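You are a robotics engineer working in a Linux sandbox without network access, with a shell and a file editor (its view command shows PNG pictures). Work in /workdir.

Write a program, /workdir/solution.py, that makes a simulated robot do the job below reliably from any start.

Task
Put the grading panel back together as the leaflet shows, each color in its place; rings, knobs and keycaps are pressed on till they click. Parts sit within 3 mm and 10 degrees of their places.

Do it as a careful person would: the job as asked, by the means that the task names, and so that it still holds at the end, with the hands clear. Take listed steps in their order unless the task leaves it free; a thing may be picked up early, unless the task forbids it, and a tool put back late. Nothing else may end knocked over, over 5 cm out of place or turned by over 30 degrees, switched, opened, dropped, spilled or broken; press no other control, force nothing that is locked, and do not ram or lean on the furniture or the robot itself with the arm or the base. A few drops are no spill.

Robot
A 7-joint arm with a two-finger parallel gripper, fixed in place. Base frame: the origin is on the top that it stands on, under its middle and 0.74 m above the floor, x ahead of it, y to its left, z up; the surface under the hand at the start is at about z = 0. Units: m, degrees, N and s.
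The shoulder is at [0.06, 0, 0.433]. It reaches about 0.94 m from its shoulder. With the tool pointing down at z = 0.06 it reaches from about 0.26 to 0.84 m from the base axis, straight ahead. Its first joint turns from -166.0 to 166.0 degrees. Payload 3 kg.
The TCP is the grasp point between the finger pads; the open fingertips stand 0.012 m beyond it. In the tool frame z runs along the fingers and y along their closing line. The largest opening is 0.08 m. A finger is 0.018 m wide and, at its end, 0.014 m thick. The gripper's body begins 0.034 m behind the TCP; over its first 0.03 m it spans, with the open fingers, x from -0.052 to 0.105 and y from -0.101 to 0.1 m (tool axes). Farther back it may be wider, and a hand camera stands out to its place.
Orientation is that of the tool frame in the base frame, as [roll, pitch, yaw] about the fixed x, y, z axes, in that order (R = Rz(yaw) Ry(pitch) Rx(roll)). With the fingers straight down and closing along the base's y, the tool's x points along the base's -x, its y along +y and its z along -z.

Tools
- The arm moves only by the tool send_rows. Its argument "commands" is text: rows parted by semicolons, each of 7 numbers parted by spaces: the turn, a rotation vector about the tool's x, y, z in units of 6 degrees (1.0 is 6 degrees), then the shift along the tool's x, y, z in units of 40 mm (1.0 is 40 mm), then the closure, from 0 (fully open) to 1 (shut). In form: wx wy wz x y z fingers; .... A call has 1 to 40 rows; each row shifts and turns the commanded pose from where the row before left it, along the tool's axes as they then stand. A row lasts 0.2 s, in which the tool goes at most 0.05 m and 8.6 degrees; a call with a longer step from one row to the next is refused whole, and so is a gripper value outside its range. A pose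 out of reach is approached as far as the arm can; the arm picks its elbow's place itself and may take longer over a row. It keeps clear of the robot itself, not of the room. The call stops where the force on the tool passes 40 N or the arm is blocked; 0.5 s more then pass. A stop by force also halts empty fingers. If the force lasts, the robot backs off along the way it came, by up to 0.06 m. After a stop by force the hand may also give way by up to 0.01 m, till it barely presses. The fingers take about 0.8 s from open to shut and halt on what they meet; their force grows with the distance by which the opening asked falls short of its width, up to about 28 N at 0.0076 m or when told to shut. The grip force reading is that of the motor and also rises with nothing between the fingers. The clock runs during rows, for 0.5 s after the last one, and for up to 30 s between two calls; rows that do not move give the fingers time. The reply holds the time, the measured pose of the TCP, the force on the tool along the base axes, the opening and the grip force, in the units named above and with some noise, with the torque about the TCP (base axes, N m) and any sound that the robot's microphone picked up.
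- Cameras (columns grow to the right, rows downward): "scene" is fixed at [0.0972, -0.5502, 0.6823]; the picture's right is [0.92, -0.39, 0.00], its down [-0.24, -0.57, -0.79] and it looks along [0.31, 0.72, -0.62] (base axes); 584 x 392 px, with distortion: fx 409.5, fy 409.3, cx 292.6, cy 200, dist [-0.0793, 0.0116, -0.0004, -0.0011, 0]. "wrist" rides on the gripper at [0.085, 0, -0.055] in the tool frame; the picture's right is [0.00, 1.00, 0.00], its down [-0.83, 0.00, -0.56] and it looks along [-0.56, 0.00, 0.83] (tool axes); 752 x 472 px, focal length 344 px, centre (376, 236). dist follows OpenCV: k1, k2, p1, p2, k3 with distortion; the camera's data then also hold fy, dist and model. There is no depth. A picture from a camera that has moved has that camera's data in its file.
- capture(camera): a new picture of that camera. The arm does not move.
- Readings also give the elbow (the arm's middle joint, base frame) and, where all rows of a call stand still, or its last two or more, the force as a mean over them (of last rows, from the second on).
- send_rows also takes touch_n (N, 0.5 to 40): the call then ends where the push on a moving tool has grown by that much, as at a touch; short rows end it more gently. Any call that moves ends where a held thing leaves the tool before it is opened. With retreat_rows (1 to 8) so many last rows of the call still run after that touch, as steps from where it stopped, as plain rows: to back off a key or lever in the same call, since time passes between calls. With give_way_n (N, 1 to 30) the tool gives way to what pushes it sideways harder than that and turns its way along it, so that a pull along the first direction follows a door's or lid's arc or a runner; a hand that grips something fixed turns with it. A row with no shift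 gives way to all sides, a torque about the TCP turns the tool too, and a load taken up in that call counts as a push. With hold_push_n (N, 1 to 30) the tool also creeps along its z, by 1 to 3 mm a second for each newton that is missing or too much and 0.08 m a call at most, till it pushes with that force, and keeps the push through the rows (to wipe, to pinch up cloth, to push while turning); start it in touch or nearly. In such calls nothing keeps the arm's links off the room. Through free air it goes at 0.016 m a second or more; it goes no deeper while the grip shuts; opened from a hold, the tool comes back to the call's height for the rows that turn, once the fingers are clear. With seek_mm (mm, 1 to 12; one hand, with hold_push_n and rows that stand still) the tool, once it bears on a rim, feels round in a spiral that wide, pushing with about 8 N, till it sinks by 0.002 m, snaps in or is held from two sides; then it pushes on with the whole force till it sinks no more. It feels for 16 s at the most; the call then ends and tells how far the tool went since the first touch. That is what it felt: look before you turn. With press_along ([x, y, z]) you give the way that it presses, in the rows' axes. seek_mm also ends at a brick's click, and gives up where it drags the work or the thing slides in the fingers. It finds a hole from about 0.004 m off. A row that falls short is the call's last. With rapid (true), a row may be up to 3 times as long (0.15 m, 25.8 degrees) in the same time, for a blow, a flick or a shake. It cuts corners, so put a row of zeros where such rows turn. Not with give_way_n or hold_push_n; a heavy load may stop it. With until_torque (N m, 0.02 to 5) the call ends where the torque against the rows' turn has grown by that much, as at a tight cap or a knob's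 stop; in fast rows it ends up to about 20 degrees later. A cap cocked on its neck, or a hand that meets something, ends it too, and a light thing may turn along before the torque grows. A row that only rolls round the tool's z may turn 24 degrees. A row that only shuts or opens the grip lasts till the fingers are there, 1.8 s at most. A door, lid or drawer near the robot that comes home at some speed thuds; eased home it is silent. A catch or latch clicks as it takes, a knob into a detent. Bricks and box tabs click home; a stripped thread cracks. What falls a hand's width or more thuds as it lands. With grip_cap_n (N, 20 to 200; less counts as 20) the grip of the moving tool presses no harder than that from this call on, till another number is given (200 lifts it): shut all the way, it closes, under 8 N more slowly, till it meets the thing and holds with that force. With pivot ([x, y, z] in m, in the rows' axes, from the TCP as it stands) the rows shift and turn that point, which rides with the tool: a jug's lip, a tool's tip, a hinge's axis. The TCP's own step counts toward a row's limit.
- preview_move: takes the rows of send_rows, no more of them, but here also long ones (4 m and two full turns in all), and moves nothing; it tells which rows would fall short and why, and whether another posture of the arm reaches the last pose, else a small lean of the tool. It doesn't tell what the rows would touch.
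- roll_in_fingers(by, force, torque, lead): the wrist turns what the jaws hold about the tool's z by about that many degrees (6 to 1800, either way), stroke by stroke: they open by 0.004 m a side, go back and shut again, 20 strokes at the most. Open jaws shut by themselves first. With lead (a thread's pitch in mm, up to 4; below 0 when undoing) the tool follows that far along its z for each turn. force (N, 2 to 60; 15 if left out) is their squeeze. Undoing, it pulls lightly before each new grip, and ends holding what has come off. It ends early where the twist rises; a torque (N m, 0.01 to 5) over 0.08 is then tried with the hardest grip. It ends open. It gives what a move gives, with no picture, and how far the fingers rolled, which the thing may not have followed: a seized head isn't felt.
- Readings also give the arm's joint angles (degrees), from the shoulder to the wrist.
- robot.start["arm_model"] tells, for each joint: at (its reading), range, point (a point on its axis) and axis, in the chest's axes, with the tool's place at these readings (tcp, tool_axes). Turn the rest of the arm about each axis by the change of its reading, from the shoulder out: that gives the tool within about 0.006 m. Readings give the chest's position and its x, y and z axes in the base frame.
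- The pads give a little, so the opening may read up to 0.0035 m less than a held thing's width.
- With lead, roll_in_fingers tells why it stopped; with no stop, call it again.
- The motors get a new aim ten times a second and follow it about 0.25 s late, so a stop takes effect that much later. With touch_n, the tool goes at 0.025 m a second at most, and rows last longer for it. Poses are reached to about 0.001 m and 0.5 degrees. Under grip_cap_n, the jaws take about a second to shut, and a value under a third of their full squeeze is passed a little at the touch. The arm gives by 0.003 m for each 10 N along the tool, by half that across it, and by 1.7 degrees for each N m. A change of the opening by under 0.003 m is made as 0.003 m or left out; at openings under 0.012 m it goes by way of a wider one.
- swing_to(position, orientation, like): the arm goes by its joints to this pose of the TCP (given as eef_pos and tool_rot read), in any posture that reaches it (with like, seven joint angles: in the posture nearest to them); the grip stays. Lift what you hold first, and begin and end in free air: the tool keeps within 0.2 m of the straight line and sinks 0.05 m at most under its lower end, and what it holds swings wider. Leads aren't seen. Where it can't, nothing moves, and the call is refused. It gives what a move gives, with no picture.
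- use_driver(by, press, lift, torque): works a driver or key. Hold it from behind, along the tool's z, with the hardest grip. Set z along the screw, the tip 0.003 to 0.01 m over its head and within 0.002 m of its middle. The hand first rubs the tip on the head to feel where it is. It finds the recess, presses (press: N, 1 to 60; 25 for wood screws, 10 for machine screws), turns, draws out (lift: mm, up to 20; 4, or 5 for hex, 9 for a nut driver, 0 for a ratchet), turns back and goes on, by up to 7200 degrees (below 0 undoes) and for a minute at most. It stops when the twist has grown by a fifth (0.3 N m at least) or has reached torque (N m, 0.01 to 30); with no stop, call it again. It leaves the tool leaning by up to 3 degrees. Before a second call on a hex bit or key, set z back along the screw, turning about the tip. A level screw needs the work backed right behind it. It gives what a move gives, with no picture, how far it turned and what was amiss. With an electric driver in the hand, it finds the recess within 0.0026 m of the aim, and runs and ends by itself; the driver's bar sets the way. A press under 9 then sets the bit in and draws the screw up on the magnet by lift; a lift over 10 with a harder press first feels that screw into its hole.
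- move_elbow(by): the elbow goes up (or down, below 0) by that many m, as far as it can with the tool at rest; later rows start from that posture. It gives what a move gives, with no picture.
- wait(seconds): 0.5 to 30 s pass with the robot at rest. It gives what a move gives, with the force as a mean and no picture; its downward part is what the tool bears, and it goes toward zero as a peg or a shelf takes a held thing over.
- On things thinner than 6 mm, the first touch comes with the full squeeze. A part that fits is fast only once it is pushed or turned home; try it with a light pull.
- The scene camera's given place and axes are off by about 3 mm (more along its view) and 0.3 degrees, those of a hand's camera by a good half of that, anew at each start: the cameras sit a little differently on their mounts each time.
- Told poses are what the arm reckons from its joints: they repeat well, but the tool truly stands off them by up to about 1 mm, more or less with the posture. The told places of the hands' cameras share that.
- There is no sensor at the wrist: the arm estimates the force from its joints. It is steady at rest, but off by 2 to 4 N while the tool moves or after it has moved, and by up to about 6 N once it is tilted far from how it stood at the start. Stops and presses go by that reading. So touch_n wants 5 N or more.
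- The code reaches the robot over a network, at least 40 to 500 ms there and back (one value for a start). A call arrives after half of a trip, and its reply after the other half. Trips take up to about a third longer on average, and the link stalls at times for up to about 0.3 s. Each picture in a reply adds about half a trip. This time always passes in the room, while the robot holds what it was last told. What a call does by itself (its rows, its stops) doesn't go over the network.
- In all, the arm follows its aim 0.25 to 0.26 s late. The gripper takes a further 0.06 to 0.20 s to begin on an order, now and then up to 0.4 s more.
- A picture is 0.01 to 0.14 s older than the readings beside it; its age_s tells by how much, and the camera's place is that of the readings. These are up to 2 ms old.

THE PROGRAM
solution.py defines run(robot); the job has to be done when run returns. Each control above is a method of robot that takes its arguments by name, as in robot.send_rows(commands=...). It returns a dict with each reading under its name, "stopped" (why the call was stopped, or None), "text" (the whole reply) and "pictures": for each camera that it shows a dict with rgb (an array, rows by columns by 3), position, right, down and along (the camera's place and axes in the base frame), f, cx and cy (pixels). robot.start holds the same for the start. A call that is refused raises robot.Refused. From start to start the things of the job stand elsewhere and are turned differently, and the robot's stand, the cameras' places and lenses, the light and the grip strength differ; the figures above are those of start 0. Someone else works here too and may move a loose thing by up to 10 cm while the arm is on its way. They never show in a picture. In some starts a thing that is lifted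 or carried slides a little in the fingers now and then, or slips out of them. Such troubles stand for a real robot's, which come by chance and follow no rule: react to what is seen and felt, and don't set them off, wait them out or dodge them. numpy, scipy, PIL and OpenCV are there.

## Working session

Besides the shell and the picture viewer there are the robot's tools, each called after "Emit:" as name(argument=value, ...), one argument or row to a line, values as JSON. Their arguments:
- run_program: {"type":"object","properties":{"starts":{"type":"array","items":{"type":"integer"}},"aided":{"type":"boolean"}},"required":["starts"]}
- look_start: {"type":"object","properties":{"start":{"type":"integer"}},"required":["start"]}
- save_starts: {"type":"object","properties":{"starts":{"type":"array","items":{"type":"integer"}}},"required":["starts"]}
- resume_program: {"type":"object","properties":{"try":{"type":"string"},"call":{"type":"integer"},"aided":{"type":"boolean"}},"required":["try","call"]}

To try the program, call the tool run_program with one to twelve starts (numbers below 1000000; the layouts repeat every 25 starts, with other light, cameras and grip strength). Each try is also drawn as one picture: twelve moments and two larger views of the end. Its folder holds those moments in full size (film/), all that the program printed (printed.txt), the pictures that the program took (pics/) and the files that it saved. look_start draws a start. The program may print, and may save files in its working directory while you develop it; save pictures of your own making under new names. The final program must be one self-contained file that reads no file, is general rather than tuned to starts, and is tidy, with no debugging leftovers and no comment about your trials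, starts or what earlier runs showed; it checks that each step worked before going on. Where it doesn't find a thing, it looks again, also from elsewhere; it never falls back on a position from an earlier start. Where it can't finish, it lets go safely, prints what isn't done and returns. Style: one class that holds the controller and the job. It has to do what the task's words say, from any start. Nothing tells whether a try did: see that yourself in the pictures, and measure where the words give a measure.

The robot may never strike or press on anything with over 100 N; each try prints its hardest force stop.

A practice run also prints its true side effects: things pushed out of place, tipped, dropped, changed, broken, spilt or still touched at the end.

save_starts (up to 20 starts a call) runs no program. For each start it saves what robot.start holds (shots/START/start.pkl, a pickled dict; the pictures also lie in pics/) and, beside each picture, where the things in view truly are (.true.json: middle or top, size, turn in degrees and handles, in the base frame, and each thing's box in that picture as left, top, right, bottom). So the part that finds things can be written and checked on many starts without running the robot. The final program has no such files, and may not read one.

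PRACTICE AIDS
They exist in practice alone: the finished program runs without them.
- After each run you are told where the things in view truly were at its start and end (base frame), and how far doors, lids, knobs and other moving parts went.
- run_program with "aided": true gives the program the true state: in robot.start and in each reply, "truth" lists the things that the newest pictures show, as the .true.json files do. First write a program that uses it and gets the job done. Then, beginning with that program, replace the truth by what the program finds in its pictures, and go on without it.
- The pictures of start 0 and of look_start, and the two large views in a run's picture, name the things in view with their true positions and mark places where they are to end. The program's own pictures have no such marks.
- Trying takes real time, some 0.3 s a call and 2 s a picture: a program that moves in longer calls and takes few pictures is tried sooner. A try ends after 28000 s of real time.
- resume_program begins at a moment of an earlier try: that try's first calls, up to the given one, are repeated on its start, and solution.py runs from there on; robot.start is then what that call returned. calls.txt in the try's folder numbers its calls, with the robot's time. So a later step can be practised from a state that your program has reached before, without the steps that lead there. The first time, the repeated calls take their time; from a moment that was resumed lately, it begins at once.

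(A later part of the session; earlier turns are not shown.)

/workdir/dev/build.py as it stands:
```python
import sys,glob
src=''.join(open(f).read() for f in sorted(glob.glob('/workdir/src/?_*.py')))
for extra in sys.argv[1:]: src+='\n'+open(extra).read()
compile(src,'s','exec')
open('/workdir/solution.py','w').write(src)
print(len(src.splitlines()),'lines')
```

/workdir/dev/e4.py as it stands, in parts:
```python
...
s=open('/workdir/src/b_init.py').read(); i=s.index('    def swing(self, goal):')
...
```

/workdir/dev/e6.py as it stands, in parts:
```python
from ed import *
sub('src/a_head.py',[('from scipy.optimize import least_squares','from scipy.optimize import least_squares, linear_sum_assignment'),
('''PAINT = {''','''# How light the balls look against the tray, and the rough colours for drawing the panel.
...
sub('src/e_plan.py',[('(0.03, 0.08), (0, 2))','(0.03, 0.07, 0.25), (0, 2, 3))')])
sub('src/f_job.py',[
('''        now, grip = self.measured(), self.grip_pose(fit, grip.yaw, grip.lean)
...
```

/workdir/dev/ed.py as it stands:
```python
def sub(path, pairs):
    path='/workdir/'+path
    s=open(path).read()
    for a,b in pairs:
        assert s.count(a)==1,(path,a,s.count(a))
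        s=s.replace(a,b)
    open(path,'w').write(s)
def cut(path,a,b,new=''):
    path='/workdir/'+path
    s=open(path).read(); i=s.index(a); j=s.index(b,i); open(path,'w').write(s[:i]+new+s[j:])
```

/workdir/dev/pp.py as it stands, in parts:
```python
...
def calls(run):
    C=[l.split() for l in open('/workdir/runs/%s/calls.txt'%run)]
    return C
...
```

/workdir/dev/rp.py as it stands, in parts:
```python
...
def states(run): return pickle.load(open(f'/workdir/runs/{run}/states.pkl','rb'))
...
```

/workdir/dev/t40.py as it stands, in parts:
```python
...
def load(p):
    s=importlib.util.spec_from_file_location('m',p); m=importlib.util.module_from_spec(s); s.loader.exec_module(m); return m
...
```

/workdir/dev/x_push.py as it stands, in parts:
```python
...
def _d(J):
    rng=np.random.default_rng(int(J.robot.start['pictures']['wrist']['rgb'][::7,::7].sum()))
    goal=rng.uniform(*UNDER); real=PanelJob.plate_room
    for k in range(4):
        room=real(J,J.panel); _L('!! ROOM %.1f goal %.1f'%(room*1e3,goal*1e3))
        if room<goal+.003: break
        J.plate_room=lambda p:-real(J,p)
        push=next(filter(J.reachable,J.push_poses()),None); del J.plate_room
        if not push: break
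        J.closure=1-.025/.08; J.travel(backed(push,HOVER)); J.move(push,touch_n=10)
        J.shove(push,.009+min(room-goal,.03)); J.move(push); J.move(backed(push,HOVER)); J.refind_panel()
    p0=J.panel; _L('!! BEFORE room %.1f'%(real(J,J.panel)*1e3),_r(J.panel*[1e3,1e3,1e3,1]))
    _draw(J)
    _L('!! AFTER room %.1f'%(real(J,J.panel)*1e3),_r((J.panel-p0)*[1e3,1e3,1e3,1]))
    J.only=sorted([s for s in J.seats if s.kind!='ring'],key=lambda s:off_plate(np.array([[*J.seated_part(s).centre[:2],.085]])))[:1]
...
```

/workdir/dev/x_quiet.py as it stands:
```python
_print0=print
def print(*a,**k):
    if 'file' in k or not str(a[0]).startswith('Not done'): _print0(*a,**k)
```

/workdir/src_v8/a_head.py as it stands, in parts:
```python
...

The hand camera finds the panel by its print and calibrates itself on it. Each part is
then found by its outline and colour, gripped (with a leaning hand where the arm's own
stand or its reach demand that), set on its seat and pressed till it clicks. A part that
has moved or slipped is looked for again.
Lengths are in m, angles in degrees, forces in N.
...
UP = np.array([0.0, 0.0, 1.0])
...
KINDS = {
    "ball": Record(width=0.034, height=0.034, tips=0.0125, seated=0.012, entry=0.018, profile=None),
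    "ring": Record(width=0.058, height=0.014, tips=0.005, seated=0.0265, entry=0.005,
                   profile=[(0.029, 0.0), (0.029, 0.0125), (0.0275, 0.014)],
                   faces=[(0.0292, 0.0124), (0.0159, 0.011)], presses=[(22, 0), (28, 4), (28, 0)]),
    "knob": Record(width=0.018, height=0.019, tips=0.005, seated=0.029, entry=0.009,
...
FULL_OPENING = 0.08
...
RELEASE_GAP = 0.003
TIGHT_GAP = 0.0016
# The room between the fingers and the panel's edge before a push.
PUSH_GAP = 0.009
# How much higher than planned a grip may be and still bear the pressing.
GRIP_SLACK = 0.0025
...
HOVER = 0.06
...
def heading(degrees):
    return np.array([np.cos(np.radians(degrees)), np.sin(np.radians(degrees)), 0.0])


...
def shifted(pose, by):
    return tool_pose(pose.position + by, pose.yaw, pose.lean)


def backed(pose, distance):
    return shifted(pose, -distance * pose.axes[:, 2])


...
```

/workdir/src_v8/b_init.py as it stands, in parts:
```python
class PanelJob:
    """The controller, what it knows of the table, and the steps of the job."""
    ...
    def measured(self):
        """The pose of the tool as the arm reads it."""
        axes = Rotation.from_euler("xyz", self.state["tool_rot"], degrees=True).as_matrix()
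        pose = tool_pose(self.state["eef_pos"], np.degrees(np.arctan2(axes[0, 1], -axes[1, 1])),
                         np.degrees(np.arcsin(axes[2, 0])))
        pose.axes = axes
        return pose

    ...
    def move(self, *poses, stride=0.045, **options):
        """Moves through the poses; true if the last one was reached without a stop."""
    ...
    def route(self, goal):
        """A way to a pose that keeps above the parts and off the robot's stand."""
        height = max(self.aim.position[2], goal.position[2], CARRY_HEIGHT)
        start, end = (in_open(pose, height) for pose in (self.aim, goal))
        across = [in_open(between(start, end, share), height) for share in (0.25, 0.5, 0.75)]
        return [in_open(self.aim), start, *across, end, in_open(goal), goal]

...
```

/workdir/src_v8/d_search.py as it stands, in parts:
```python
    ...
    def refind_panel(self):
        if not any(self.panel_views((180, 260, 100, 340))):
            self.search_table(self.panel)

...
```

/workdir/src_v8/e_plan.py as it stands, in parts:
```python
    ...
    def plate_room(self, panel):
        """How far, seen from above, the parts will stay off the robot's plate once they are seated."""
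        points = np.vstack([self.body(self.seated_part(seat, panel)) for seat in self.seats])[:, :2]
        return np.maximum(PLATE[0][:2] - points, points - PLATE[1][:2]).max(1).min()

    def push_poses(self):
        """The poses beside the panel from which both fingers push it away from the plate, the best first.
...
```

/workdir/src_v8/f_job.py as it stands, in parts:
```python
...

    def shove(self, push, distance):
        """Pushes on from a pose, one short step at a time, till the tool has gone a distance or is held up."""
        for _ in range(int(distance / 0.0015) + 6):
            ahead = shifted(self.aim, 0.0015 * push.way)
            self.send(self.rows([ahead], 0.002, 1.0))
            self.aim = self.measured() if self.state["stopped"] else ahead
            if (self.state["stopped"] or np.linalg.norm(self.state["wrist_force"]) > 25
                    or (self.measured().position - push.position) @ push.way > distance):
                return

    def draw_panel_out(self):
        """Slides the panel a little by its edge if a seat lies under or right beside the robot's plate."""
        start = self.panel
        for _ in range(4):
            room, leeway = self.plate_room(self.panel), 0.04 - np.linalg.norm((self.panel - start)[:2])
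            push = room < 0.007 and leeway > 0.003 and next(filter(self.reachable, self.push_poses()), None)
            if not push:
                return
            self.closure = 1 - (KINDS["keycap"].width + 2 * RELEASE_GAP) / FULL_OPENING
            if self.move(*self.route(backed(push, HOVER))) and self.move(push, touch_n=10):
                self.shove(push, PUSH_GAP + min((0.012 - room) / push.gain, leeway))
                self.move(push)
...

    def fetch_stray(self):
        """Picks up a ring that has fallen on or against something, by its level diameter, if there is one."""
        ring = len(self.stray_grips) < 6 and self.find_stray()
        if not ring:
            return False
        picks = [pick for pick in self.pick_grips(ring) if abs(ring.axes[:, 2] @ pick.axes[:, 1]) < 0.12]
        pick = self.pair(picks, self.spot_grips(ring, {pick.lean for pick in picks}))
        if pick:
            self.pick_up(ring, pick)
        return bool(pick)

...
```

```bash
cd /workdir; grep -B2 -A2 "passed its limit" runs/045_start845/log.txt | cut -c1-220; for s in 845 801 807; do echo == $s; grep -E "PRINT|!!|set_down" runs/045_start$s/log.txt | cut -c1-200; done; echo; grep -l "passed its limit" runs/*/log.txt | wc -l; ls runs/*/log.txt | wc -l; grep -h "passed its limit" runs/0[12][0-9]_*/log.txt runs/03[0-5]_*/log.txt | cut -c1-175 | head -30
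```

```text
45 send_rows 1 {} t 82.4 [273.0, 234.1, 26.9] [-180.0, -0.1, -75.2] F [4.6, -13.8, 4.2] op 0.0249 0.1 J [50, 39, -4, 157, -9, -17, -49]  
46 send_rows 1 {} t 83.4 [272.4, 235.7, 26.7] [-180.0, 0.0, -75.2] F [5.1, -15.5, 5.9] op 0.0249 0.0 J [50, 39, -4, 157, -9, -17, -48]  
47 send_rows 1 {} t 84.7 [271.7, 236.8, 27.2] [179.9, -0.1, -75.0] F [0.3, -1.8, 1.7] op 0.0249 0.1 J [50, 39, -4, 157, -9, -17, -48] stopped in row 1: the force on the tool passed its limit at 40 N (the readings are fro
48 send_rows 2 {} t 85.9 [275.1, 224.3, 27.2] [180.0, -0.1, -75.1] F [-1.0, 1.6, 1.2] op 0.0249 0.1 J [49, 39, -5, 158, -10, -18, -49]  
49 send_rows 3 {} t 87.3 [275.1, 224.5, 86.8] [180.0, -0.1, -75.1] F [-0.4, 0.8, -1.1] op 0.0249 0.1 J [48, 24, -4, 164, -11, -9, -49]  
== 845
!! refind panel
!! refind panel
-- set_down
-- set_down
PRINT calls 467 pics 83 real 622 s
== 801
PRINT silver ring: the part slipped out of the fingers
!! recover RuntimeError: the part slipped out of the fingers
-- set_down
PRINT calls 425 pics 88 real 599 s
== 807
PRINT calls 413 pics 86 real 634 s

26
118
764 send_rows 10 {'hold_push_n': 20, 'press_along': [0.0, -0.0, 1.0]} t 1089.3 [371.3, -71.8, 48.3] [-179.9, 0.1, -133.5] F [1.3, -1.1, -0.8] op 0.0184 32.6 J [-7, 35, -10, 15
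765 send_rows 10 {'hold_push_n': 27, 'press_along': [0.0, 0.0, 1.0]} t 1090.9 [372.2, -71.8, 48.0] [-179.8, 0.2, -133.5] F [-1.7, -0.6, 4.8] op 0.0182 33.0 J [-7, 35, -10, 158
1028 send_rows 7 {'touch_n': 6} t 1598.8 [261.6, 281.8, 56.2] [-179.8, 0.2, -92.3] F [2.7, -2.1, 11.6] op 0.0181 43.9 J [-6, 46, 40, 146, -99, 28, 36] stopped in row 2: the fo
1047 send_rows 3 {} t 1625.6 [261.8, 277.2, 73.9] [180.0, 20.5, -92.1] F [3.5, -0.9, 3.5] op 0.0182 43.7 J [-33, 60, 48, 149, -131, 26, 42] stopped in row 3: the force on the 
!! recover RuntimeError: stopped in row 3: the force on the tool passed its limit at 46 N (the readings are from after the stop); the commanded pose is now the measured one
1052 send_rows 3 {} t 1629.1 [257.6, 276.9, 73.7] [179.8, 21.1, -92.2] F [2.7, -2.3, 3.5] op 0.0182 43.9 J [-33, 60, 48, 150, -132, 26, 43] stopped in row 3: the force on the 
!! recover RuntimeError: stopped in row 3: the force on the tool passed its limit at 40 N (the readings are from after the stop); the commanded pose is now the measured one
358 send_rows 10 {'hold_push_n': 20, 'press_along': [0.0, 0.01, 1.0]} t 535.0 [537.2, 137.7, 45.5] [-179.9, 0.2, -164.8] F [1.0, -0.3, 0.1] op 0.017 33.0 J [30, 41, -9, 129, 3
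613 send_rows 19 {} t 690.7 [201.8, -602.5, 244.7] [-179.0, 1.2, 104.5] F [0.0, 0.0, 0.7] op 0.0325 0.3 J [-75, 25, -1, 113, 0, 40, 0] stopped in row 16: the force on the tool
!! recover RuntimeError: stopped in row 16: the force on the tool passed its limit at 58 N (the readings are from after the stop); the commanded pose is now the measured one
616 send_rows 9 {} t 693.4 [203.9, -598.5, 227.1] [-179.3, 1.2, 104.6] F [-0.4, 1.1, 1.1] op 0.0324 0.0 J [-74, 26, -1, 113, 0, 37, -1] stopped in row 7: the force on the tool
!! recover RuntimeError: stopped in row 7: the force on the tool passed its limit at 43 N (the readings are from after the stop); the commanded pose is now the measured one
619 send_rows 9 {} t 696.0 [202.9, -599.2, 219.7] [-179.9, 1.5, 104.7] F [-0.6, 2.5, 3.1] op 0.0324 0.1 J [-74, 27, -1, 114, 1, 36, -2] stopped in row 7: the force on the tool
!! recover RuntimeError: stopped in row 7: the force on the tool passed its limit at 45 N (the readings are from after the stop); the commanded pose is now the measured one
622 send_rows 9 {} t 698.6 [202.9, -598.8, 210.5] [-179.6, 2.2, 104.7] F [1.6, 0.6, -0.7] op 0.0324 0.1 J [-74, 28, -2, 114, 1, 34, -2] stopped in row 6: the force on the tool
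!! recover RuntimeError: stopped in row 6: the force on the tool passed its limit at 51 N (the readings are from after the stop); the commanded pose is now the measured one
625 send_rows 8 {} t 701.5 [202.6, -595.4, 118.5] [179.9, 0.3, 105.2] F [1.0, 1.9, 3.9] op 0.0324 0.0 J [-74, 40, -2, 111, 2, 28, -3] stopped in row 8: the force on the tool p
!! recover RuntimeError: stopped in row 8: the force on the tool passed its limit at 40 N (the readings are from after the stop); the commanded pose is now the measured one
724 send_rows 2 {} t 813.8 [286.9, -295.5, 57.7] [-179.9, 0.2, 179.0] F [0.9, 0.0, 2.2] op 0.0182 42.3 J [-66, 34, 1, 145, -69, 0, 4] stopped in row 2: the force on the tool p
!! recover RuntimeError: stopped in row 2: the force on the tool passed its limit at 42 N (the readings are from after the stop); the commanded pose is now the measured one
729 send_rows 3 {} t 818.2 [286.2, -295.3, 57.4] [-179.9, 0.3, 179.0] F [-0.7, 0.6, 3.3] op 0.0183 42.3 J [-66, 34, 1, 145, -70, 0, 5] stopped in row 3: the force on the tool 
!! recover RuntimeError: stopped in row 3: the force on the tool passed its limit at 40 N (the readings are from after the stop); the commanded pose is now the measured one
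738 send_rows 6 {'touch_n': 6} t 826.4 [286.8, -295.8, 57.0] [-179.9, 0.4, 179.0] F [-1.8, 0.7, 11.6] op 0.0181 42.1 J [-67, 34, 1, 145, -70, 0, 5] stopped in row 2: the force
754 send_rows 3 {} t 854.4 [287.2, -296.0, 71.5] [179.6, -0.3, 179.0] F [-0.2, 0.6, 4.5] op 0.018 41.7 J [-32, 31, -7, 147, 64, 4, -101] stopped in row 3: the force on the too
!! recover RuntimeError: stopped in row 3: the force on the tool passed its limit at 43 N (the readings are from after the stop); the commanded pose is now the measured one
758 send_rows 3 {} t 857.5 [286.6, -295.7, 71.4] [-179.9, 0.2, 179.0] F [-1.1, 0.7, 5.6] op 0.018 42.2 J [-35, 31, -4, 147, 66, 2, -104] stopped in row 3: the force on the too
!! recover RuntimeError: stopped in row 3: the force on the tool passed its limit at 40 N (the readings are from after the stop); the commanded pose is now the measured one
602 send_rows 7 {'touch_n': 6} t 1062.2 [223.6, -7.2, 53.5] [-180.0, 0.1, -0.3] F [-0.6, -0.1, 1.0] op 0.0171 36.7 J [-56, 37, 23, 163, -141, 22, -73] stopped in row 4: the fo
873 send_rows 3 {} t 1506.9 [245.9, 34.8, 57.1] [180.0, 0.0, 148.2] F [0.7, 0.8, 1.9] op 0.0183 37.2 J [53, 34, -18, 159, 140, 16, -72] stopped in row 3: the force on the tool
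!! recover RuntimeError: stopped in row 3: the force on the tool passed its limit at 40 N (the readings are from after the stop); the commanded pose is now the measured one
```

```bash
cd /workdir; grep -h "passed its limit" runs/02[5-9]_*/log.txt runs/03[0-4]_*/log.txt 2>/dev/null | cut -c1-200 | head; echo; ls -d runs/02[5-9]_* runs/03[0-4]_* | wc -l; python3 - <<'E'
import pickle
S=pickle.load(open('/workdir/runs/045_start845/states.pkl','rb'))
print(S[-1]['state'].get('stops so far'))
for r in ('044_start807','045_start807'):
    C=[l.split() for l in open('/workdir/runs/%s/calls.txt'%r)]
    out=[];prev=0
    for c in C:
        t=float(c[1]); 
        out.append({'capture':'\n%s C'%c[0],'preview_move':'','swing_to':'S'}.get(c[3],'%.1f'%(t-prev))); prev=t
    open('/tmp/%s.txt'%r,'w').write(' '.join(o for o in out if o))
E
paste -d'|' <(cut -c1-75 /tmp/044_start807.txt | awk '{printf "%-75s\n",$0}') <(cut -c1-75 /tmp/045_start807.txt) | sed -n 12,90p
```

```text
102 send_rows 3 {'touch_n': 10} t 681.2 [409.5, 8.3, 23.3] [180.0, 0.1, -167.1] F [1.0, 0.6, -0.7] op 0.033 0.0 J [6, 40, -11, 150, -34, -13, 18] stopped in row 3: the force on the tool passed its lim
444 send_rows 5 {'hold_push_n': 20, 'press_along': [-0.21, 0.0, 0.98], 'seek_mm': 4} t 815.3 [304.5, 47.2, 44.4] [-179.9, -12.2, -179.8] F [0.7, -0.6, -0.4] op 0.0184 41.3 J [5, 32, -1, 163, -21, -4, 

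41
1, the hardest at 40 N
31 C S                                                                     |31 C S 
33 C S                                                                     |33 C S 
35 C S                                                                     |35 C S 
37 C S                                                                     |37 C S 
39 C S                                                                     |39 C S 
41 C S                                                                     |41 C S 
43 C S                                                                     |43 C S 
45 C S                                                                     |45 C S 
47 C S                                                                     |47 C S 
49 C S                                                                     |49 C S 
51 C S S S                                                                 |51 C S S S 
55 C 3.8                                                                   |55 C 4.6 
59 C 5.3                                                                   |59 C 5.0 
61 C 1.8 1.6 2.8                                                           |61 C 1.8 1.6 2.8 
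66 C 1.5 3.3 1.2 1.3                                                       |66 C 1.4 1.1 3.4 1.3 1.4 
71 C 2.9                                                                   |72 C 3.0 
75 C 5.2                                                                   |76 C 5.0 
77 C 1.9 1.6 3.0                                                           |78 C 1.3 1.7 1.5 3.0 
82 C 1.4 3.3 1.2 1.4                                                       |84 C 1.4 1.2 3.4 1.1 1.4 
87 C 2.8                                                                   |90 C 2.9 
91 C 4.5                                                                   |94 C 4.9 
93 C 1.8 1.6 3.7                                                           |96 C 1.5 1.6 3.7 
98 C 1.4 3.4 1.7 1.4                                                       |101 C 1.6 3.4 1.6 1.4 
103 C 6.4                                                                  |106 C 6.3 
108 C 4.6                                                                  |111 C 4.5 
110 C 1.3 1.7 1.6 5.5                                                      |113 C 1.4 1.9 1.5 5.6 
117 C 1.4 3.0 2.7 2.1 1.4 5.6                                              |120 C 1.4 2.6 2.8 12.4 1.2 1.3 5.6 
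127 C 4.5                                                                  |131 C 4.7 
129 C 2.0 1.6 5.6                                                          |133 C 1.3 1.9 1.5 5.6 
135 C 1.5 2.9 2.7 1.6 1.4 7.5                                              |140 C 1.4 1.2 2.8 2.8 2.5 1.4 6.6 
145 C 4.7                                                                  |151 C 4.5 
147 C 2.0 1.6 6.6                                                          |153 C 2.0 1.6 6.5 
153 C 1.5 2.9 2.7 1.6 1.4 2.8                                              |159 C 1.5 2.7 2.8 10.3 1.6 1.4 2.8 
162 C 4.4                                                                  |169 C 4.4 
164 C 1.4 1.4 1.5 2.8                                                      |171 C 1.3 1.2 1.6 2.8 
170 C 1.4 1.2 3.7 7.0 1.6 1.4 4.0                                          |177 C 1.4 1.2 2.8 7.4 1.6 1.4 3.8 
180 C 4.3                                                                  |187 C 4.4 
182 C 1.6 1.5 3.8                                                          |189 C 1.5 1.6 3.8 
187 C 1.5 2.6 3.0 1.2 1.4 2.8                                              |194 C 1.4 2.8 3.1 1.7 1.3 2.9 
196 C 4.4                                                                  |203 C 4.4 
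198 C 1.3 1.5 2.7                                                          |205 C 1.5 1.6 2.8 
203 C 1.4 1.2 2.7 2.9 1.6 1.6 2.8                                          |210 C 1.5 1.2 2.7 7.8 1.2 1.3 2.8 
213 C 4.5                                                                  |220 C 4.4 
215 C 1.3 1.6 2.8                                                          |222 C 1.5 1.6 2.8 
220 C 1.5 2.8 3.0 1.2 1.3 3.2                                              |227 C 1.4 3.8 6.9 1.2 1.4 3.2 
230 C 4.4                                                                  |237 C 4.4 
232 C 1.5 1.6 3.1                                                          |239 C 1.4 1.3 1.6 3.2 
238 C 1.3 3.0 2.9 1.2 1.3 3.2                                              |246 C 1.5 1.2 2.8 3.4 1.6 1.4 3.2 
248 C 4.3                                                                  |257 C 4.4 
250 C 1.5 1.6 3.2                                                          |259 C 1.3 1.2 1.5 3.2 
256 C 1.4 3.0 2.9 1.2 1.4 2.8                                              |266 C 1.3 1.2 3.6 7.3 1.6 1.4 2.8 
265 C 4.2                                                                  |276 C 4.1 
267 C 1.3 1.6 2.7                                                          |278 C 1.3 1.5 2.9 
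272 C 1.5 1.1 2.7 2.2 1.6 1.4 3.3                                          |283 C 1.4 2.7 2.9 1.2 1.4 3.3 
283 C 4.2                                                                  |293 C 4.2 
285 C 1.3 1.6 7.4                                                          |295 C 1.6 1.5 7.4 
291 C 1.4 2.7 3.3 1.1 1.4 6.8                                              |301 C 1.4 1.2 2.4 6.9 1.1 1.4 6.7 
300 C 4.2                                                                  |311 C 4.1 
302 C 1.5 1.7 2.8                                                          |313 C 1.4 1.5 3.0 
307 C 1.5 1.1 2.5 3.3 1.6 1.4 3.0                                          |318 C 1.4 2.6 3.7 1.3 1.4 3.0 
317 C 4.3                                                                  |327 C 4.2 
319 C 1.5 1.6 2.9                                                          |329 C 1.5 1.6 3.0 
324 C 1.4 1.2 2.5 3.4 1.6 1.4 2.8                                          |334 C 1.4 3.0 5.3 1.2 1.4 2.8 
334 C 4.1                                                                  |343 C 4.1 
336 C 1.5 1.6 2.8                                                          |345 C 1.6 1.6 2.7 
341 C 1.4 1.2 2.7 2.6 1.2 1.3 3.2                                          |350 C 1.4 1.2 2.6 2.9 1.2 1.3 3.2 
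352 C 4.2                                                                  |361 C 4.1 
354 C 1.5 1.6 7.2                                                          |363 C 1.3 1.6 7.2 
360 C 1.4 2.6 4.9 1.6 1.5 7.0                                              |369 C 1.4 2.3 3.5 1.1 1.4 7.0 
369 C 4.1                                                                  |378 C 4.1 
371 C 1.6 1.6 3.0                                                          |380 C 1.5 1.6 3.0 
376 C 1.4 2.6 2.5 1.2 1.4 4.0                                              |385 C 1.5 2.8 3.2 1.7 1.4 4.0 
386 C 4.1                                                                  |395 C 4.1 
388 C 1.4 1.6 4.0                                                          |397 C 1.3 1.6 3.9 
394 C 1.5 1.1 3.0 5.6 1.2 1.4 2.2 S                                        |403 C 1.4 1.2 2.6 2.6 1.2 1.4 2.2 S S 
|413 C
```

```bash
cd /workdir; cat > solution.py <<'E'
def run(robot):
    s=robot.start
    print(s.get('stops so far'), s.get('eef_pos'), s.get('stopped'))
E
```

```text
(no output)
```

Emit:
resume_program(
  try="044_start807",
  call=161,
)

```text
start 807: the program ran to its end; ended at 296 s after 0 calls; force stops 0; side effects: none; picture: runs/046_start807/film.png
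truly, at the start (base frame, m): grading panel middle [0.509, 0.072, 0.019], turned -42.0 degrees; black trackball middle [0.688, 0.277, 0.022], turned 50.0 degrees; grey trackball middle [0.753, 0.222, 0.022], turned 50.0 degrees; white trackball middle [0.624, 0.332, 0.022], turned 50.0 degrees; trackball ring middle [0.654, 0.5, 0.007], turned 101.0 degrees; trackball ring middle [0.753, 0.353, 0.011], turned 50.0 degrees; trackball ring middle [0.818, 0.298, 0.011], turned 50.0 degrees; red knob middle [0.373, -0.045, 0.014], turned 48.0 degrees; white knob middle [0.252, -0.031, 0.014], turned 48.0 degrees; white knob middle [0.29, -0.064, 0.014], turned 48.0 degrees; white knob middle [0.448, -0.112, 0.014], turned 48.0 degrees; yellow keycap middle [0.206, -0.083, 0.012], turned -141.0 degrees; yellow keycap middle [0.411, -0.078, 0.012], turned -132.0 degrees; teal keycap middle [0.336, -0.012, 0.012], turned -123.0 degrees; teal keycap middle [0.401, -0.164, 0.012], turned -141.0 degrees; orange keycap middle [0.243, -0.116, 0.012], turned -132.0 degrees
truly, at the end (base frame, m): grading panel middle [0.509, 0.072, 0.019], turned -42.0 degrees; black trackball middle [0.41, 0.099, 0.029], turned 36.0 degrees; grey trackball middle [0.479, 0.038, 0.029], turned 30.0 degrees; white trackball middle [0.547, -0.023, 0.029], turned 19.0 degrees; trackball ring middle [0.41, 0.099, 0.033], turned -31.0 degrees; trackball ring middle [0.479, 0.038, 0.033], turned -104.0 degrees; trackball ring middle [0.547, -0.023, 0.033], turned -134.0 degrees; red knob middle [0.373, -0.045, 0.014], turned 48.0 degrees; green knob middle [0.28, -0.149, 0.014], turned 48.0 degrees; blue knob middle [0.364, -0.13, 0.014], turned 48.0 degrees; white knob middle [0.252, -0.031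, 0.014], turned 48.0 degrees; white knob middle [0.29, -0.064, 0.014], turned 48.0 degrees; white knob middle [0.448, -0.112, 0.014], turned 48.0 degrees; yellow keycap middle [0.206, -0.083, 0.012], turned -141.0 degrees; yellow keycap middle [0.411, -0.078, 0.012], turned -132.0 degrees; teal keycap middle [0.336, -0.012, 0.012], turned -123.0 degrees
None [0.3739, -0.0448, 0.0803] None
```

Emit:
resume_program(
  try="044_start807",
  call=264,
)

```text
start 807: the program ran to its end; ended at 472 s after 0 calls; force stops 1, the hardest at 40 N; side effects: none; picture: runs/047_start807/film.png
truly, at the start (base frame, m): grading panel middle [0.509, 0.072, 0.019], turned -42.0 degrees; black trackball middle [0.688, 0.277, 0.022], turned 50.0 degrees; grey trackball middle [0.753, 0.222, 0.022], turned 50.0 degrees; white trackball middle [0.624, 0.332, 0.022], turned 50.0 degrees; trackball ring middle [0.654, 0.5, 0.007], turned 101.0 degrees; trackball ring middle [0.753, 0.353, 0.011], turned 50.0 degrees; trackball ring middle [0.818, 0.298, 0.011], turned 50.0 degrees; red knob middle [0.373, -0.045, 0.014], turned 48.0 degrees; white knob middle [0.252, -0.031, 0.014], turned 48.0 degrees; white knob middle [0.29, -0.064, 0.014], turned 48.0 degrees; white knob middle [0.448, -0.112, 0.014], turned 48.0 degrees; yellow keycap middle [0.206, -0.083, 0.012], turned -141.0 degrees; yellow keycap middle [0.411, -0.078, 0.012], turned -132.0 degrees; teal keycap middle [0.336, -0.012, 0.012], turned -123.0 degrees; teal keycap middle [0.401, -0.164, 0.012], turned -141.0 degrees; orange keycap middle [0.243, -0.116, 0.012], turned -132.0 degrees
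truly, at the end (base frame, m): grading panel middle [0.509, 0.072, 0.019], turned -42.0 degrees; black trackball middle [0.41, 0.099, 0.029], turned 36.0 degrees; grey trackball middle [0.479, 0.038, 0.029], turned 30.0 degrees; white trackball middle [0.547, -0.023, 0.029], turned 19.0 degrees; trackball ring middle [0.41, 0.098, 0.033], turned -30.0 degrees; trackball ring middle [0.478, 0.037, 0.033], turned -103.0 degrees; trackball ring middle [0.547, -0.024, 0.033], turned -133.0 degrees; red knob middle [0.468, 0.199, 0.038], turned 93.0 degrees; green knob middle [0.502, 0.169, 0.038], turned 78.0 degrees; blue knob middle [0.537, 0.138, 0.038], turned 79.0 degrees; white knob middle [0.64, 0.047, 0.038], turned 63.0 degrees; white knob middle [0.606, 0.077, 0.038], turned 64.0 degrees; white knob middle [0.571, 0.108, 0.038], turned 63.0 degrees; yellow keycap middle [0.206, -0.083, 0.012], turned -141.0 degrees; yellow keycap middle [0.411, -0.078, 0.012], turned -132.0 degrees; teal keycap middle [0.336, -0.012, 0.012], turned -123.0 degrees
1, the hardest at 40 N [0.4113, -0.0775, 0.079] None
```

Emit:
resume_program(
  try="044_start807",
  call=174,
)

```text
start 807: the program ran to its end; ended at 323 s after 0 calls; force stops 0; side effects: gp knob0 is still touched; picture: runs/048_start807/film.png
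truly, at the start (base frame, m): grading panel middle [0.509, 0.072, 0.019], turned -42.0 degrees; black trackball middle [0.688, 0.277, 0.022], turned 50.0 degrees; grey trackball middle [0.753, 0.222, 0.022], turned 50.0 degrees; white trackball middle [0.624, 0.332, 0.022], turned 50.0 degrees; trackball ring middle [0.654, 0.5, 0.007], turned 101.0 degrees; trackball ring middle [0.753, 0.353, 0.011], turned 50.0 degrees; trackball ring middle [0.818, 0.298, 0.011], turned 50.0 degrees; red knob middle [0.373, -0.045, 0.014], turned 48.0 degrees; white knob middle [0.252, -0.031, 0.014], turned 48.0 degrees; white knob middle [0.29, -0.064, 0.014], turned 48.0 degrees; white knob middle [0.448, -0.112, 0.014], turned 48.0 degrees; yellow keycap middle [0.206, -0.083, 0.012], turned -141.0 degrees; yellow keycap middle [0.411, -0.078, 0.012], turned -132.0 degrees; teal keycap middle [0.336, -0.012, 0.012], turned -123.0 degrees; teal keycap middle [0.401, -0.164, 0.012], turned -141.0 degrees; orange keycap middle [0.243, -0.116, 0.012], turned -132.0 degrees
truly, at the end (base frame, m): grading panel middle [0.509, 0.072, 0.019], turned -42.0 degrees; white trackball middle [0.547, -0.023, 0.029], turned 19.0 degrees; trackball ring middle [0.41, 0.098, 0.033], turned -30.0 degrees; trackball ring middle [0.547, -0.024, 0.033], turned -133.0 degrees; red knob middle [0.468, 0.199, 0.038], turned 93.0 degrees; teal keycap middle [0.401, -0.164, 0.012], turned -141.0 degrees; orange keycap middle [0.318, -0.183, 0.012], turned -123.0 degrees; trackball tray middle [0.724, 0.319, 0.006], turned -130.0 degrees; keycap tray middle [0.327, -0.097, 0.006], turned -132.0 degrees; orange crew t-shirt middle [0.853, 0.02, 0.044], its own corners (two of the hem, then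 the upper outer ends) [[0.924, -0.04, 0.004], [0.832, 0.015, 0.002], [1.001, 0.055, 0.012], [0.859, -0.07, 0.001]], the middle of its top edge [0.797, 0.121, 0.004], 12% lying open; panel leaflet middle [0.631, -0.209, 0.133], turned -140.0 degrees
None [0.4692, 0.2009, 0.0438] stopped in row 5: it sank and bears again, or is held from two sides; the commanded pose is now the measured one
```

Emit:
resume_program(
  try="044_start807",
  call=223,
)

```text
start 807: the program ran to its end; ended at 409 s after 0 calls; force stops 1, the hardest at 40 N; side effects: gp knob5 is still touched; picture: runs/049_start807/film.png
truly, at the start (base frame, m): grading panel middle [0.509, 0.072, 0.019], turned -42.0 degrees; black trackball middle [0.688, 0.277, 0.022], turned 50.0 degrees; grey trackball middle [0.753, 0.222, 0.022], turned 50.0 degrees; white trackball middle [0.624, 0.332, 0.022], turned 50.0 degrees; trackball ring middle [0.654, 0.5, 0.007], turned 101.0 degrees; trackball ring middle [0.753, 0.353, 0.011], turned 50.0 degrees; trackball ring middle [0.818, 0.298, 0.011], turned 50.0 degrees; red knob middle [0.373, -0.045, 0.014], turned 48.0 degrees; white knob middle [0.252, -0.031, 0.014], turned 48.0 degrees; white knob middle [0.29, -0.064, 0.014], turned 48.0 degrees; white knob middle [0.448, -0.112, 0.014], turned 48.0 degrees; yellow keycap middle [0.206, -0.083, 0.012], turned -141.0 degrees; yellow keycap middle [0.411, -0.078, 0.012], turned -132.0 degrees; teal keycap middle [0.336, -0.012, 0.012], turned -123.0 degrees; teal keycap middle [0.401, -0.164, 0.012], turned -141.0 degrees; orange keycap middle [0.243, -0.116, 0.012], turned -132.0 degrees
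truly, at the end (base frame, m): grading panel middle [0.509, 0.072, 0.019], turned -42.0 degrees; black trackball middle [0.41, 0.099, 0.029], turned 36.0 degrees; trackball ring middle [0.41, 0.098, 0.033], turned -30.0 degrees; trackball ring middle [0.478, 0.037, 0.033], turned -103.0 degrees; trackball ring middle [0.547, -0.024, 0.033], turned -133.0 degrees; red knob middle [0.468, 0.199, 0.038], turned 93.0 degrees; green knob middle [0.502, 0.169, 0.038], turned 78.0 degrees; blue knob middle [0.537, 0.138, 0.038], turned 79.0 degrees; white knob middle [0.252, -0.031, 0.014], turned 48.0 degrees; white knob middle [0.29, -0.064, 0.014], turned 48.0 degrees; white knob middle [0.571, 0.108, 0.038], turned 63.0 degrees; yellow keycap middle [0.206, -0.083, 0.012], turned -141.0 degrees; teal keycap middle [0.336, -0.012, 0.012], turned -123.0 degrees; orange keycap middle [0.243, -0.116, 0.012], turned -132.0 degrees; orange keycap middle [0.318, -0.183, 0.012], turned -123.0 degrees; purple keycap middle [0.299, 0.022, 0.012], turned -141.0 degrees
1, the hardest at 40 N [0.5714, 0.1087, 0.0447] stopped in row 5: it sank and bears again, or is held from two sides; the commanded pose is now the measured one
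```

Emit:
resume_program(
  try="044_start807",
  call=207,
)

```text
start 807: the program ran to its end; ended at 381 s after 0 calls; force stops 1, the hardest at 40 N; side effects: gp knob2 is still touched; picture: runs/050_start807/film.png
truly, at the start (base frame, m): grading panel middle [0.509, 0.072, 0.019], turned -42.0 degrees; black trackball middle [0.688, 0.277, 0.022], turned 50.0 degrees; grey trackball middle [0.753, 0.222, 0.022], turned 50.0 degrees; white trackball middle [0.624, 0.332, 0.022], turned 50.0 degrees; trackball ring middle [0.654, 0.5, 0.007], turned 101.0 degrees; trackball ring middle [0.753, 0.353, 0.011], turned 50.0 degrees; trackball ring middle [0.818, 0.298, 0.011], turned 50.0 degrees; red knob middle [0.373, -0.045, 0.014], turned 48.0 degrees; white knob middle [0.252, -0.031, 0.014], turned 48.0 degrees; white knob middle [0.29, -0.064, 0.014], turned 48.0 degrees; white knob middle [0.448, -0.112, 0.014], turned 48.0 degrees; yellow keycap middle [0.206, -0.083, 0.012], turned -141.0 degrees; yellow keycap middle [0.411, -0.078, 0.012], turned -132.0 degrees; teal keycap middle [0.336, -0.012, 0.012], turned -123.0 degrees; teal keycap middle [0.401, -0.164, 0.012], turned -141.0 degrees; orange keycap middle [0.243, -0.116, 0.012], turned -132.0 degrees
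truly, at the end (base frame, m): grading panel middle [0.509, 0.072, 0.019], turned -42.0 degrees; black trackball middle [0.41, 0.099, 0.029], turned 36.0 degrees; trackball ring middle [0.41, 0.098, 0.033], turned -30.0 degrees; trackball ring middle [0.478, 0.037, 0.033], turned -103.0 degrees; trackball ring middle [0.547, -0.024, 0.033], turned -133.0 degrees; red knob middle [0.468, 0.199, 0.038], turned 93.0 degrees; green knob middle [0.502, 0.169, 0.038], turned 78.0 degrees; blue knob middle [0.537, 0.138, 0.038], turned 79.0 degrees; white knob middle [0.252, -0.031, 0.014], turned 48.0 degrees; white knob middle [0.29, -0.064, 0.014], turned 48.0 degrees; yellow keycap middle [0.206, -0.083, 0.012], turned -141.0 degrees; orange keycap middle [0.243, -0.116, 0.012], turned -132.0 degrees; purple keycap middle [0.299, 0.022, 0.012], turned -141.0 degrees; trackball tray middle [0.724, 0.319, 0.006], turned -130.0 degrees; keycap tray middle [0.327, -0.097, 0.006], turned -132.0 degrees; orange crew t-shirt middle [0.853, 0.02, 0.044], its own corners (two of the hem, then the upper outer ends) [[0.924, -0.04, 0.004], [0.832, 0.015, 0.002], [1.001, 0.055, 0.012], [0.859, -0.07, 0.001]], the middle of its top edge [0.797, 0.121, 0.004], 12% lying open
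1, the hardest at 40 N [0.5366, 0.1391, 0.0454] stopped in row 5: the force on the tool passed its limit at 40 N (the readings are from after the stop); the commanded pose is now the measured one
```

```bash
cd /workdir; cat > dev/x_exp.py <<'E'

def run(robot):
    robot.start["pictures"]=robot.capture(camera="wrist")["pictures"]
    J=PanelJob(robot); J.closure=1-.025/.08
    p=J.aim; way=heading(p.yaw+180); at=0.0
    for stride,rise in ((.002,.004),(.002,.004),(.001,.004),(.002,.004),(.001,.004)):
        J.aim=J.measured()
        J.move(shifted(p,(at+.008)*way-.001*UP))
        J.move(shifted(p,(at+.026)*way+(rise-.001)*UP),stride=stride)
        s=J.state; m=J.measured(); got=(m.position-p.position)@way
        print(stride,'cmd %.1f got %.1f z %.1f'%((at+.026)*1e3,got*1e3,m.position[2]*1e3),s['wrist_force'],(s['stopped'] or '')[:60])
        at=got-.010
        J.move(shifted(p,(at-.005)*way+.002*UP)); J.aim=J.measured(); J.move(shifted(p,at*way))
    J.move(backed(J.aim,.06))
E
python3 dev/build.py dev/x_exp.py
```

```text
1462 lines
```

Emit:
resume_program(
  try="037_start595",
  call=78,
)

```text
start 595: the program ran to its end; ended at 173 s after 22 calls; force stops 0; side effects: none; picture: runs/051_start595/film.png
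truly, at the start (base frame, m): grading panel middle [0.218, 0.321, 0.019], turned -165.0 degrees; black trackball middle [0.308, 0.536, 0.022], turned 90.0 degrees; grey trackball middle [0.393, 0.535, 0.022], turned 90.0 degrees; white trackball middle [0.223, 0.536, 0.022], turned 90.0 degrees; trackball ring middle [0.019, 0.614, 0.007], turned -51.0 degrees; trackball ring middle [0.309, 0.636, 0.011], turned 90.0 degrees; trackball ring middle [0.394, 0.635, 0.011], turned 90.0 degrees; red knob middle [0.288, 0.123, 0.014], turned 90.0 degrees; green knob middle [0.289, -0.017, 0.014], turned 90.0 degrees; blue knob middle [0.338, 0.054, 0.014], turned 90.0 degrees; white knob middle [0.238, 0.053, 0.014], turned 90.0 degrees; white knob middle [0.388, 0.124, 0.014], turned 90.0 degrees; yellow keycap middle [0.338, 0.124, 0.012], turned -90.0 degrees; teal keycap middle [0.238, 0.123, 0.012], turned -81.0 degrees; teal keycap middle [0.388, 0.054, 0.012], turned -99.0 degrees; orange keycap middle [0.239, -0.017, 0.012], turned -90.0 degrees
truly, at the end (base frame, m): grading panel middle [0.205, 0.358, 0.019], turned -163.0 degrees; black trackball middle [0.308, 0.551, 0.022], turned 90.0 degrees; grey trackball middle [0.393, 0.55, 0.022], turned 90.0 degrees; white trackball middle [0.223, 0.551, 0.022], turned 90.0 degrees; trackball ring middle [0.019, 0.614, 0.007], turned -51.0 degrees; trackball ring middle [0.308, 0.65, 0.011], turned 90.0 degrees; trackball ring middle [0.393, 0.65, 0.011], turned 90.0 degrees; red knob middle [0.288, 0.123, 0.014], turned 90.0 degrees; white knob middle [0.238, 0.053, 0.014], turned 90.0 degrees; teal keycap middle [0.238, 0.123, 0.012], turned -81.0 degrees; orange keycap middle [0.239, -0.017, 0.012], turned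 -90.0 degrees; purple keycap middle [0.188, 0.123, 0.012], turned -99.0 degrees; keycap tray middle [0.288, 0.053, 0.006], turned -90.0 degrees; panel leaflet middle [0.595, 0.177, 0.133], turned -87.0 degrees; trackball tray middle [0.308, 0.606, 0.006], turned -90.0 degrees; black power lead middle [0.261, -0.12, 0.006]
0.002 cmd 26.0 got 20.6 z 29.8 [4.6, -13.7, -0.8] 
0.002 cmd 36.6 got 32.1 z 28.4 [3.7, -13.7, -1.8] 
0.001 cmd 48.1 got 43.7 z 29.4 [4.0, -11.8, -2.6] 
0.002 cmd 59.7 got 54.8 z 29.3 [4.9, -14.0, -0.5] 
0.001 cmd 70.8 got 64.2 z 28.8 [5.9, -18.2, 2.9]
```

```bash
cd /workdir/dev; cat > e1.py <<'E'
from ed import *
cut('src/f_job.py','    def shove(self, push, distance):','    def fetch_stray(self):','''    def shove(self, push, distance):
        """Slides the panel from a pose beside it, rising a little so as not to wedge it against the table."""
        self.closure = 1 - (KINDS["keycap"].width + 2 * RELEASE_GAP) / FULL_OPENING
        if self.move(*self.route(backed(push, HOVER))) and self.move(push, touch_n=10):
            touch = shifted(push, PUSH_GAP * push.way)
            self.move(touch, shifted(touch, (distance + ARM_GIVE) * push.way + 0.005 * UP), stride=0.002, touch_n=30)
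            self.move(shifted(push, 0.005 * UP))
        self.move(backed(push, HOVER))

    def draw_panel_out(self):
        """Slides the panel a little by its edge if a seat lies under or right beside the robot's plate."""
        start = self.panel
        for _ in range(4):
            room, leeway = self.plate_room(self.panel), 0.04 - np.linalg.norm((self.panel - start)[:2])
            push = room < 0.007 and leeway > 0.003 and next(filter(self.reachable, self.push_poses()), None)
            if not push:
                return
            self.shove(push, min((0.012 - room) / push.gain, leeway, 0.016))
            self.refind_panel()

''')
sub('src/a_head.py',[("# The room between the fingers and the panel's edge before a push.\nPUSH_GAP = 0.009\n","# The room between the fingers and the panel's edge before a push, and how far the arm gives in it.\nPUSH_GAP = 0.009\nARM_GIVE = 0.006\n"),
("""The hand camera finds the panel by its print and calibrates itself on it. Each part is
then found by its outline and colour, gripped (with a leaning hand where the arm's own
stand or its reach demand that), set on its seat and pressed till it clicks. A part that
has moved or slipped is looked for again.""","""The hand camera finds the panel by its print and calibrates itself on it; a panel that
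reaches under the robot's stand is slid out a little. Each part is then found by its
outline and colour, gripped (with a leaning hand where the stand or the arm's reach
demand that), set on its seat and pressed till it clicks. A part that has moved or
slipped is looked for again.""")])
E
python3 e1.py; cd ..; python3 - <<'E'
s=open('dev/x_push.py').read()
a=s.index("        J.closure=1-.025"); b=s.index("    p0=J.panel")
s=s[:a]+"        J.shove(push,min(room-goal,.025)); J.refind_panel()\n"+s[b:]
open('dev/x_push.py','w').write(s)
E
python3 dev/build.py dev/x_log.py dev/x_quiet.py dev/x_push.py; awk 'length>120' src/*.py
```

```text
1547 lines
```

Emit:
run_program(
  starts=[595,577,569],
  aided=true,
)

```text
start 595: the program ran to its end; ended at 180 s after 99 calls; force stops 0; side effects: none; picture: runs/052_start595/film.png
truly, at the start (base frame, m): grading panel middle [0.218, 0.321, 0.019], turned -165.0 degrees; black trackball middle [0.308, 0.536, 0.022], turned 90.0 degrees; grey trackball middle [0.393, 0.535, 0.022], turned 90.0 degrees; white trackball middle [0.223, 0.536, 0.022], turned 90.0 degrees; trackball ring middle [0.019, 0.614, 0.007], turned -51.0 degrees; trackball ring middle [0.309, 0.636, 0.011], turned 90.0 degrees; trackball ring middle [0.394, 0.635, 0.011], turned 90.0 degrees; red knob middle [0.288, 0.123, 0.014], turned 90.0 degrees; green knob middle [0.289, -0.017, 0.014], turned 90.0 degrees; blue knob middle [0.338, 0.054, 0.014], turned 90.0 degrees; white knob middle [0.238, 0.053, 0.014], turned 90.0 degrees; white knob middle [0.388, 0.124, 0.014], turned 90.0 degrees; yellow keycap middle [0.338, 0.124, 0.012], turned -90.0 degrees; teal keycap middle [0.238, 0.123, 0.012], turned -81.0 degrees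; teal keycap middle [0.388, 0.054, 0.012], turned -99.0 degrees; orange keycap middle [0.239, -0.017, 0.012], turned -90.0 degrees
truly, at the end (base frame, m): grading panel middle [0.213, 0.337, 0.019], turned -163.0 degrees; black trackball middle [0.308, 0.536, 0.022], turned 90.0 degrees; grey trackball middle [0.393, 0.535, 0.022], turned 90.0 degrees; white trackball middle [0.223, 0.536, 0.022], turned 90.0 degrees; trackball ring middle [0.019, 0.614, 0.007], turned -51.0 degrees; trackball ring middle [0.309, 0.636, 0.011], turned 90.0 degrees; trackball ring middle [0.394, 0.635, 0.011], turned 90.0 degrees; red knob middle [0.288, 0.123, 0.014], turned 90.0 degrees; green knob middle [0.289, -0.017, 0.014], turned 90.0 degrees; blue knob middle [0.338, 0.054, 0.014], turned 90.0 degrees; white knob middle [0.238, 0.053, 0.014], turned 90.0 degrees; white knob middle [0.122, 0.238, 0.038], turned 164.0 degrees; yellow keycap middle [0.338, 0.124, 0.012], turned -90.0 degrees; teal keycap middle [0.238, 0.123, 0.012], turned -81.0 degrees; teal keycap middle [0.388, 0.054, 0.012], turned -99.0 degrees; orange keycap middle [0.239, -0.017, 0.012], turned -90.0 degrees
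calls 99 pics 19 real 131 s

start 577: the program ran to its end; ended at 168 s after 104 calls; force stops 0; side effects: none; picture: runs/052_start577/film.png
truly, at the start (base frame, m): grading panel middle [0.227, 0.36, 0.019], turned -160.0 degrees; black trackball middle [0.307, 0.576, 0.022], turned 91.0 degrees; grey trackball middle [0.392, 0.577, 0.022], turned 91.0 degrees; white trackball middle [0.222, 0.574, 0.022], turned 91.0 degrees; trackball ring middle [0.081, 0.599, 0.007], turned -3.0 degrees; trackball ring middle [0.305, 0.676, 0.011], turned 91.0 degrees; trackball ring middle [0.39, 0.677, 0.011], turned 91.0 degrees; red knob middle [0.283, 0.123, 0.014], turned 91.0 degrees; green knob middle [0.286, -0.017, 0.014], turned 91.0 degrees; blue knob middle [0.335, 0.053, 0.014], turned 91.0 degrees; white knob middle [0.235, 0.052, 0.014], turned 91.0 degrees; white knob middle [0.383, 0.124, 0.014], turned 91.0 degrees; yellow keycap middle [0.333, 0.123, 0.012], turned -89.0 degrees; teal keycap middle [0.233, 0.122, 0.012], turned -80.0 degrees; teal keycap middle [0.385, 0.054, 0.012], turned -98.0 degrees; orange keycap middle [0.236, -0.018, 0.012], turned -89.0 degrees
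truly, at the end (base frame, m): grading panel middle [0.225, 0.309, 0.019], turned -159.0 degrees; black trackball middle [0.307, 0.576, 0.022], turned 91.0 degrees; grey trackball middle [0.392, 0.577, 0.022], turned 91.0 degrees; white trackball middle [0.222, 0.574, 0.022], turned 91.0 degrees; trackball ring middle [0.081, 0.599, 0.007], turned -3.0 degrees; trackball ring middle [0.305, 0.676, 0.011], turned 91.0 degrees; trackball ring middle [0.39, 0.677, 0.011], turned 91.0 degrees; red knob middle [0.283, 0.123, 0.014], turned 91.0 degrees; green knob middle [0.286, -0.017, 0.014], turned 91.0 degrees; blue knob middle [0.335, 0.053, 0.014], turned 91.0 degrees; white knob middle [0.235, 0.052, 0.014], turned 91.0 degrees; white knob middle [0.383, 0.124, 0.014], turned 91.0 degrees; yellow keycap middle [0.333, 0.123, 0.012], turned -89.0 degrees; teal keycap middle [0.233, 0.122, 0.012], turned -80.0 degrees; teal keycap middle [0.385, 0.054, 0.012], turned -98.0 degrees; orange keycap middle [0.236, -0.018, 0.012], turned -89.0 degrees
calls 104 pics 33 real 146 s

start 569: the program ran to its end; ended at 177 s after 99 calls; force stops 0; side effects: none; picture: runs/052_start569/film.png
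truly, at the start (base frame, m): grading panel middle [0.24, 0.315, 0.019], turned 7.0 degrees; black trackball middle [0.292, 0.558, 0.022], turned 78.0 degrees; grey trackball middle [0.375, 0.54, 0.022], turned 78.0 degrees; white trackball middle [0.209, 0.575, 0.022], turned 78.0 degrees; trackball ring middle [0.216, 0.711, 0.011], turned 122.0 degrees; trackball ring middle [0.313, 0.656, 0.011], turned 78.0 degrees; trackball ring middle [0.396, 0.638, 0.011], turned 78.0 degrees; red knob middle [0.293, 0.122, 0.014], turned 87.0 degrees; green knob middle [0.287, -0.017, 0.014], turned 87.0 degrees; blue knob middle [0.34, 0.05, 0.014], turned 87.0 degrees; white knob middle [0.19, 0.057, 0.014], turned 87.0 degrees; white knob middle [0.24, 0.055, 0.014], turned 87.0 degrees; white knob middle [0.393, 0.118, 0.014], turned 87.0 degrees; yellow keycap middle [0.187, -0.013, 0.012], turned -102.0 degrees; yellow keycap middle [0.343, 0.12, 0.012], turned -93.0 degrees; teal keycap middle [0.243, 0.125, 0.012], turned -84.0 degrees
truly, at the end (base frame, m): grading panel middle [0.239, 0.318, 0.019], turned 8.0 degrees; black trackball middle [0.154, 0.26, 0.029], turned 116.0 degrees; grey trackball middle [0.376, 0.54, 0.022], turned 78.0 degrees; white trackball middle [0.209, 0.575, 0.022], turned 78.0 degrees; trackball ring middle [0.216, 0.711, 0.011], turned 122.0 degrees; trackball ring middle [0.313, 0.656, 0.011], turned 78.0 degrees; trackball ring middle [0.396, 0.638, 0.011], turned 78.0 degrees; red knob middle [0.293, 0.122, 0.014], turned 87.0 degrees; green knob middle [0.287, -0.017, 0.014], turned 87.0 degrees; blue knob middle [0.34, 0.05, 0.014], turned 87.0 degrees; white knob middle [0.19, 0.057, 0.014], turned 87.0 degrees; white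 knob middle [0.24, 0.055, 0.014], turned 87.0 degrees; white knob middle [0.393, 0.118, 0.014], turned 87.0 degrees; yellow keycap middle [0.187, -0.013, 0.012], turned -102.0 degrees; yellow keycap middle [0.343, 0.12, 0.012], turned -93.0 degrees; teal keycap middle [0.243, 0.125, 0.012], turned -84.0 degrees
calls 99 pics 22 real 128 s
```

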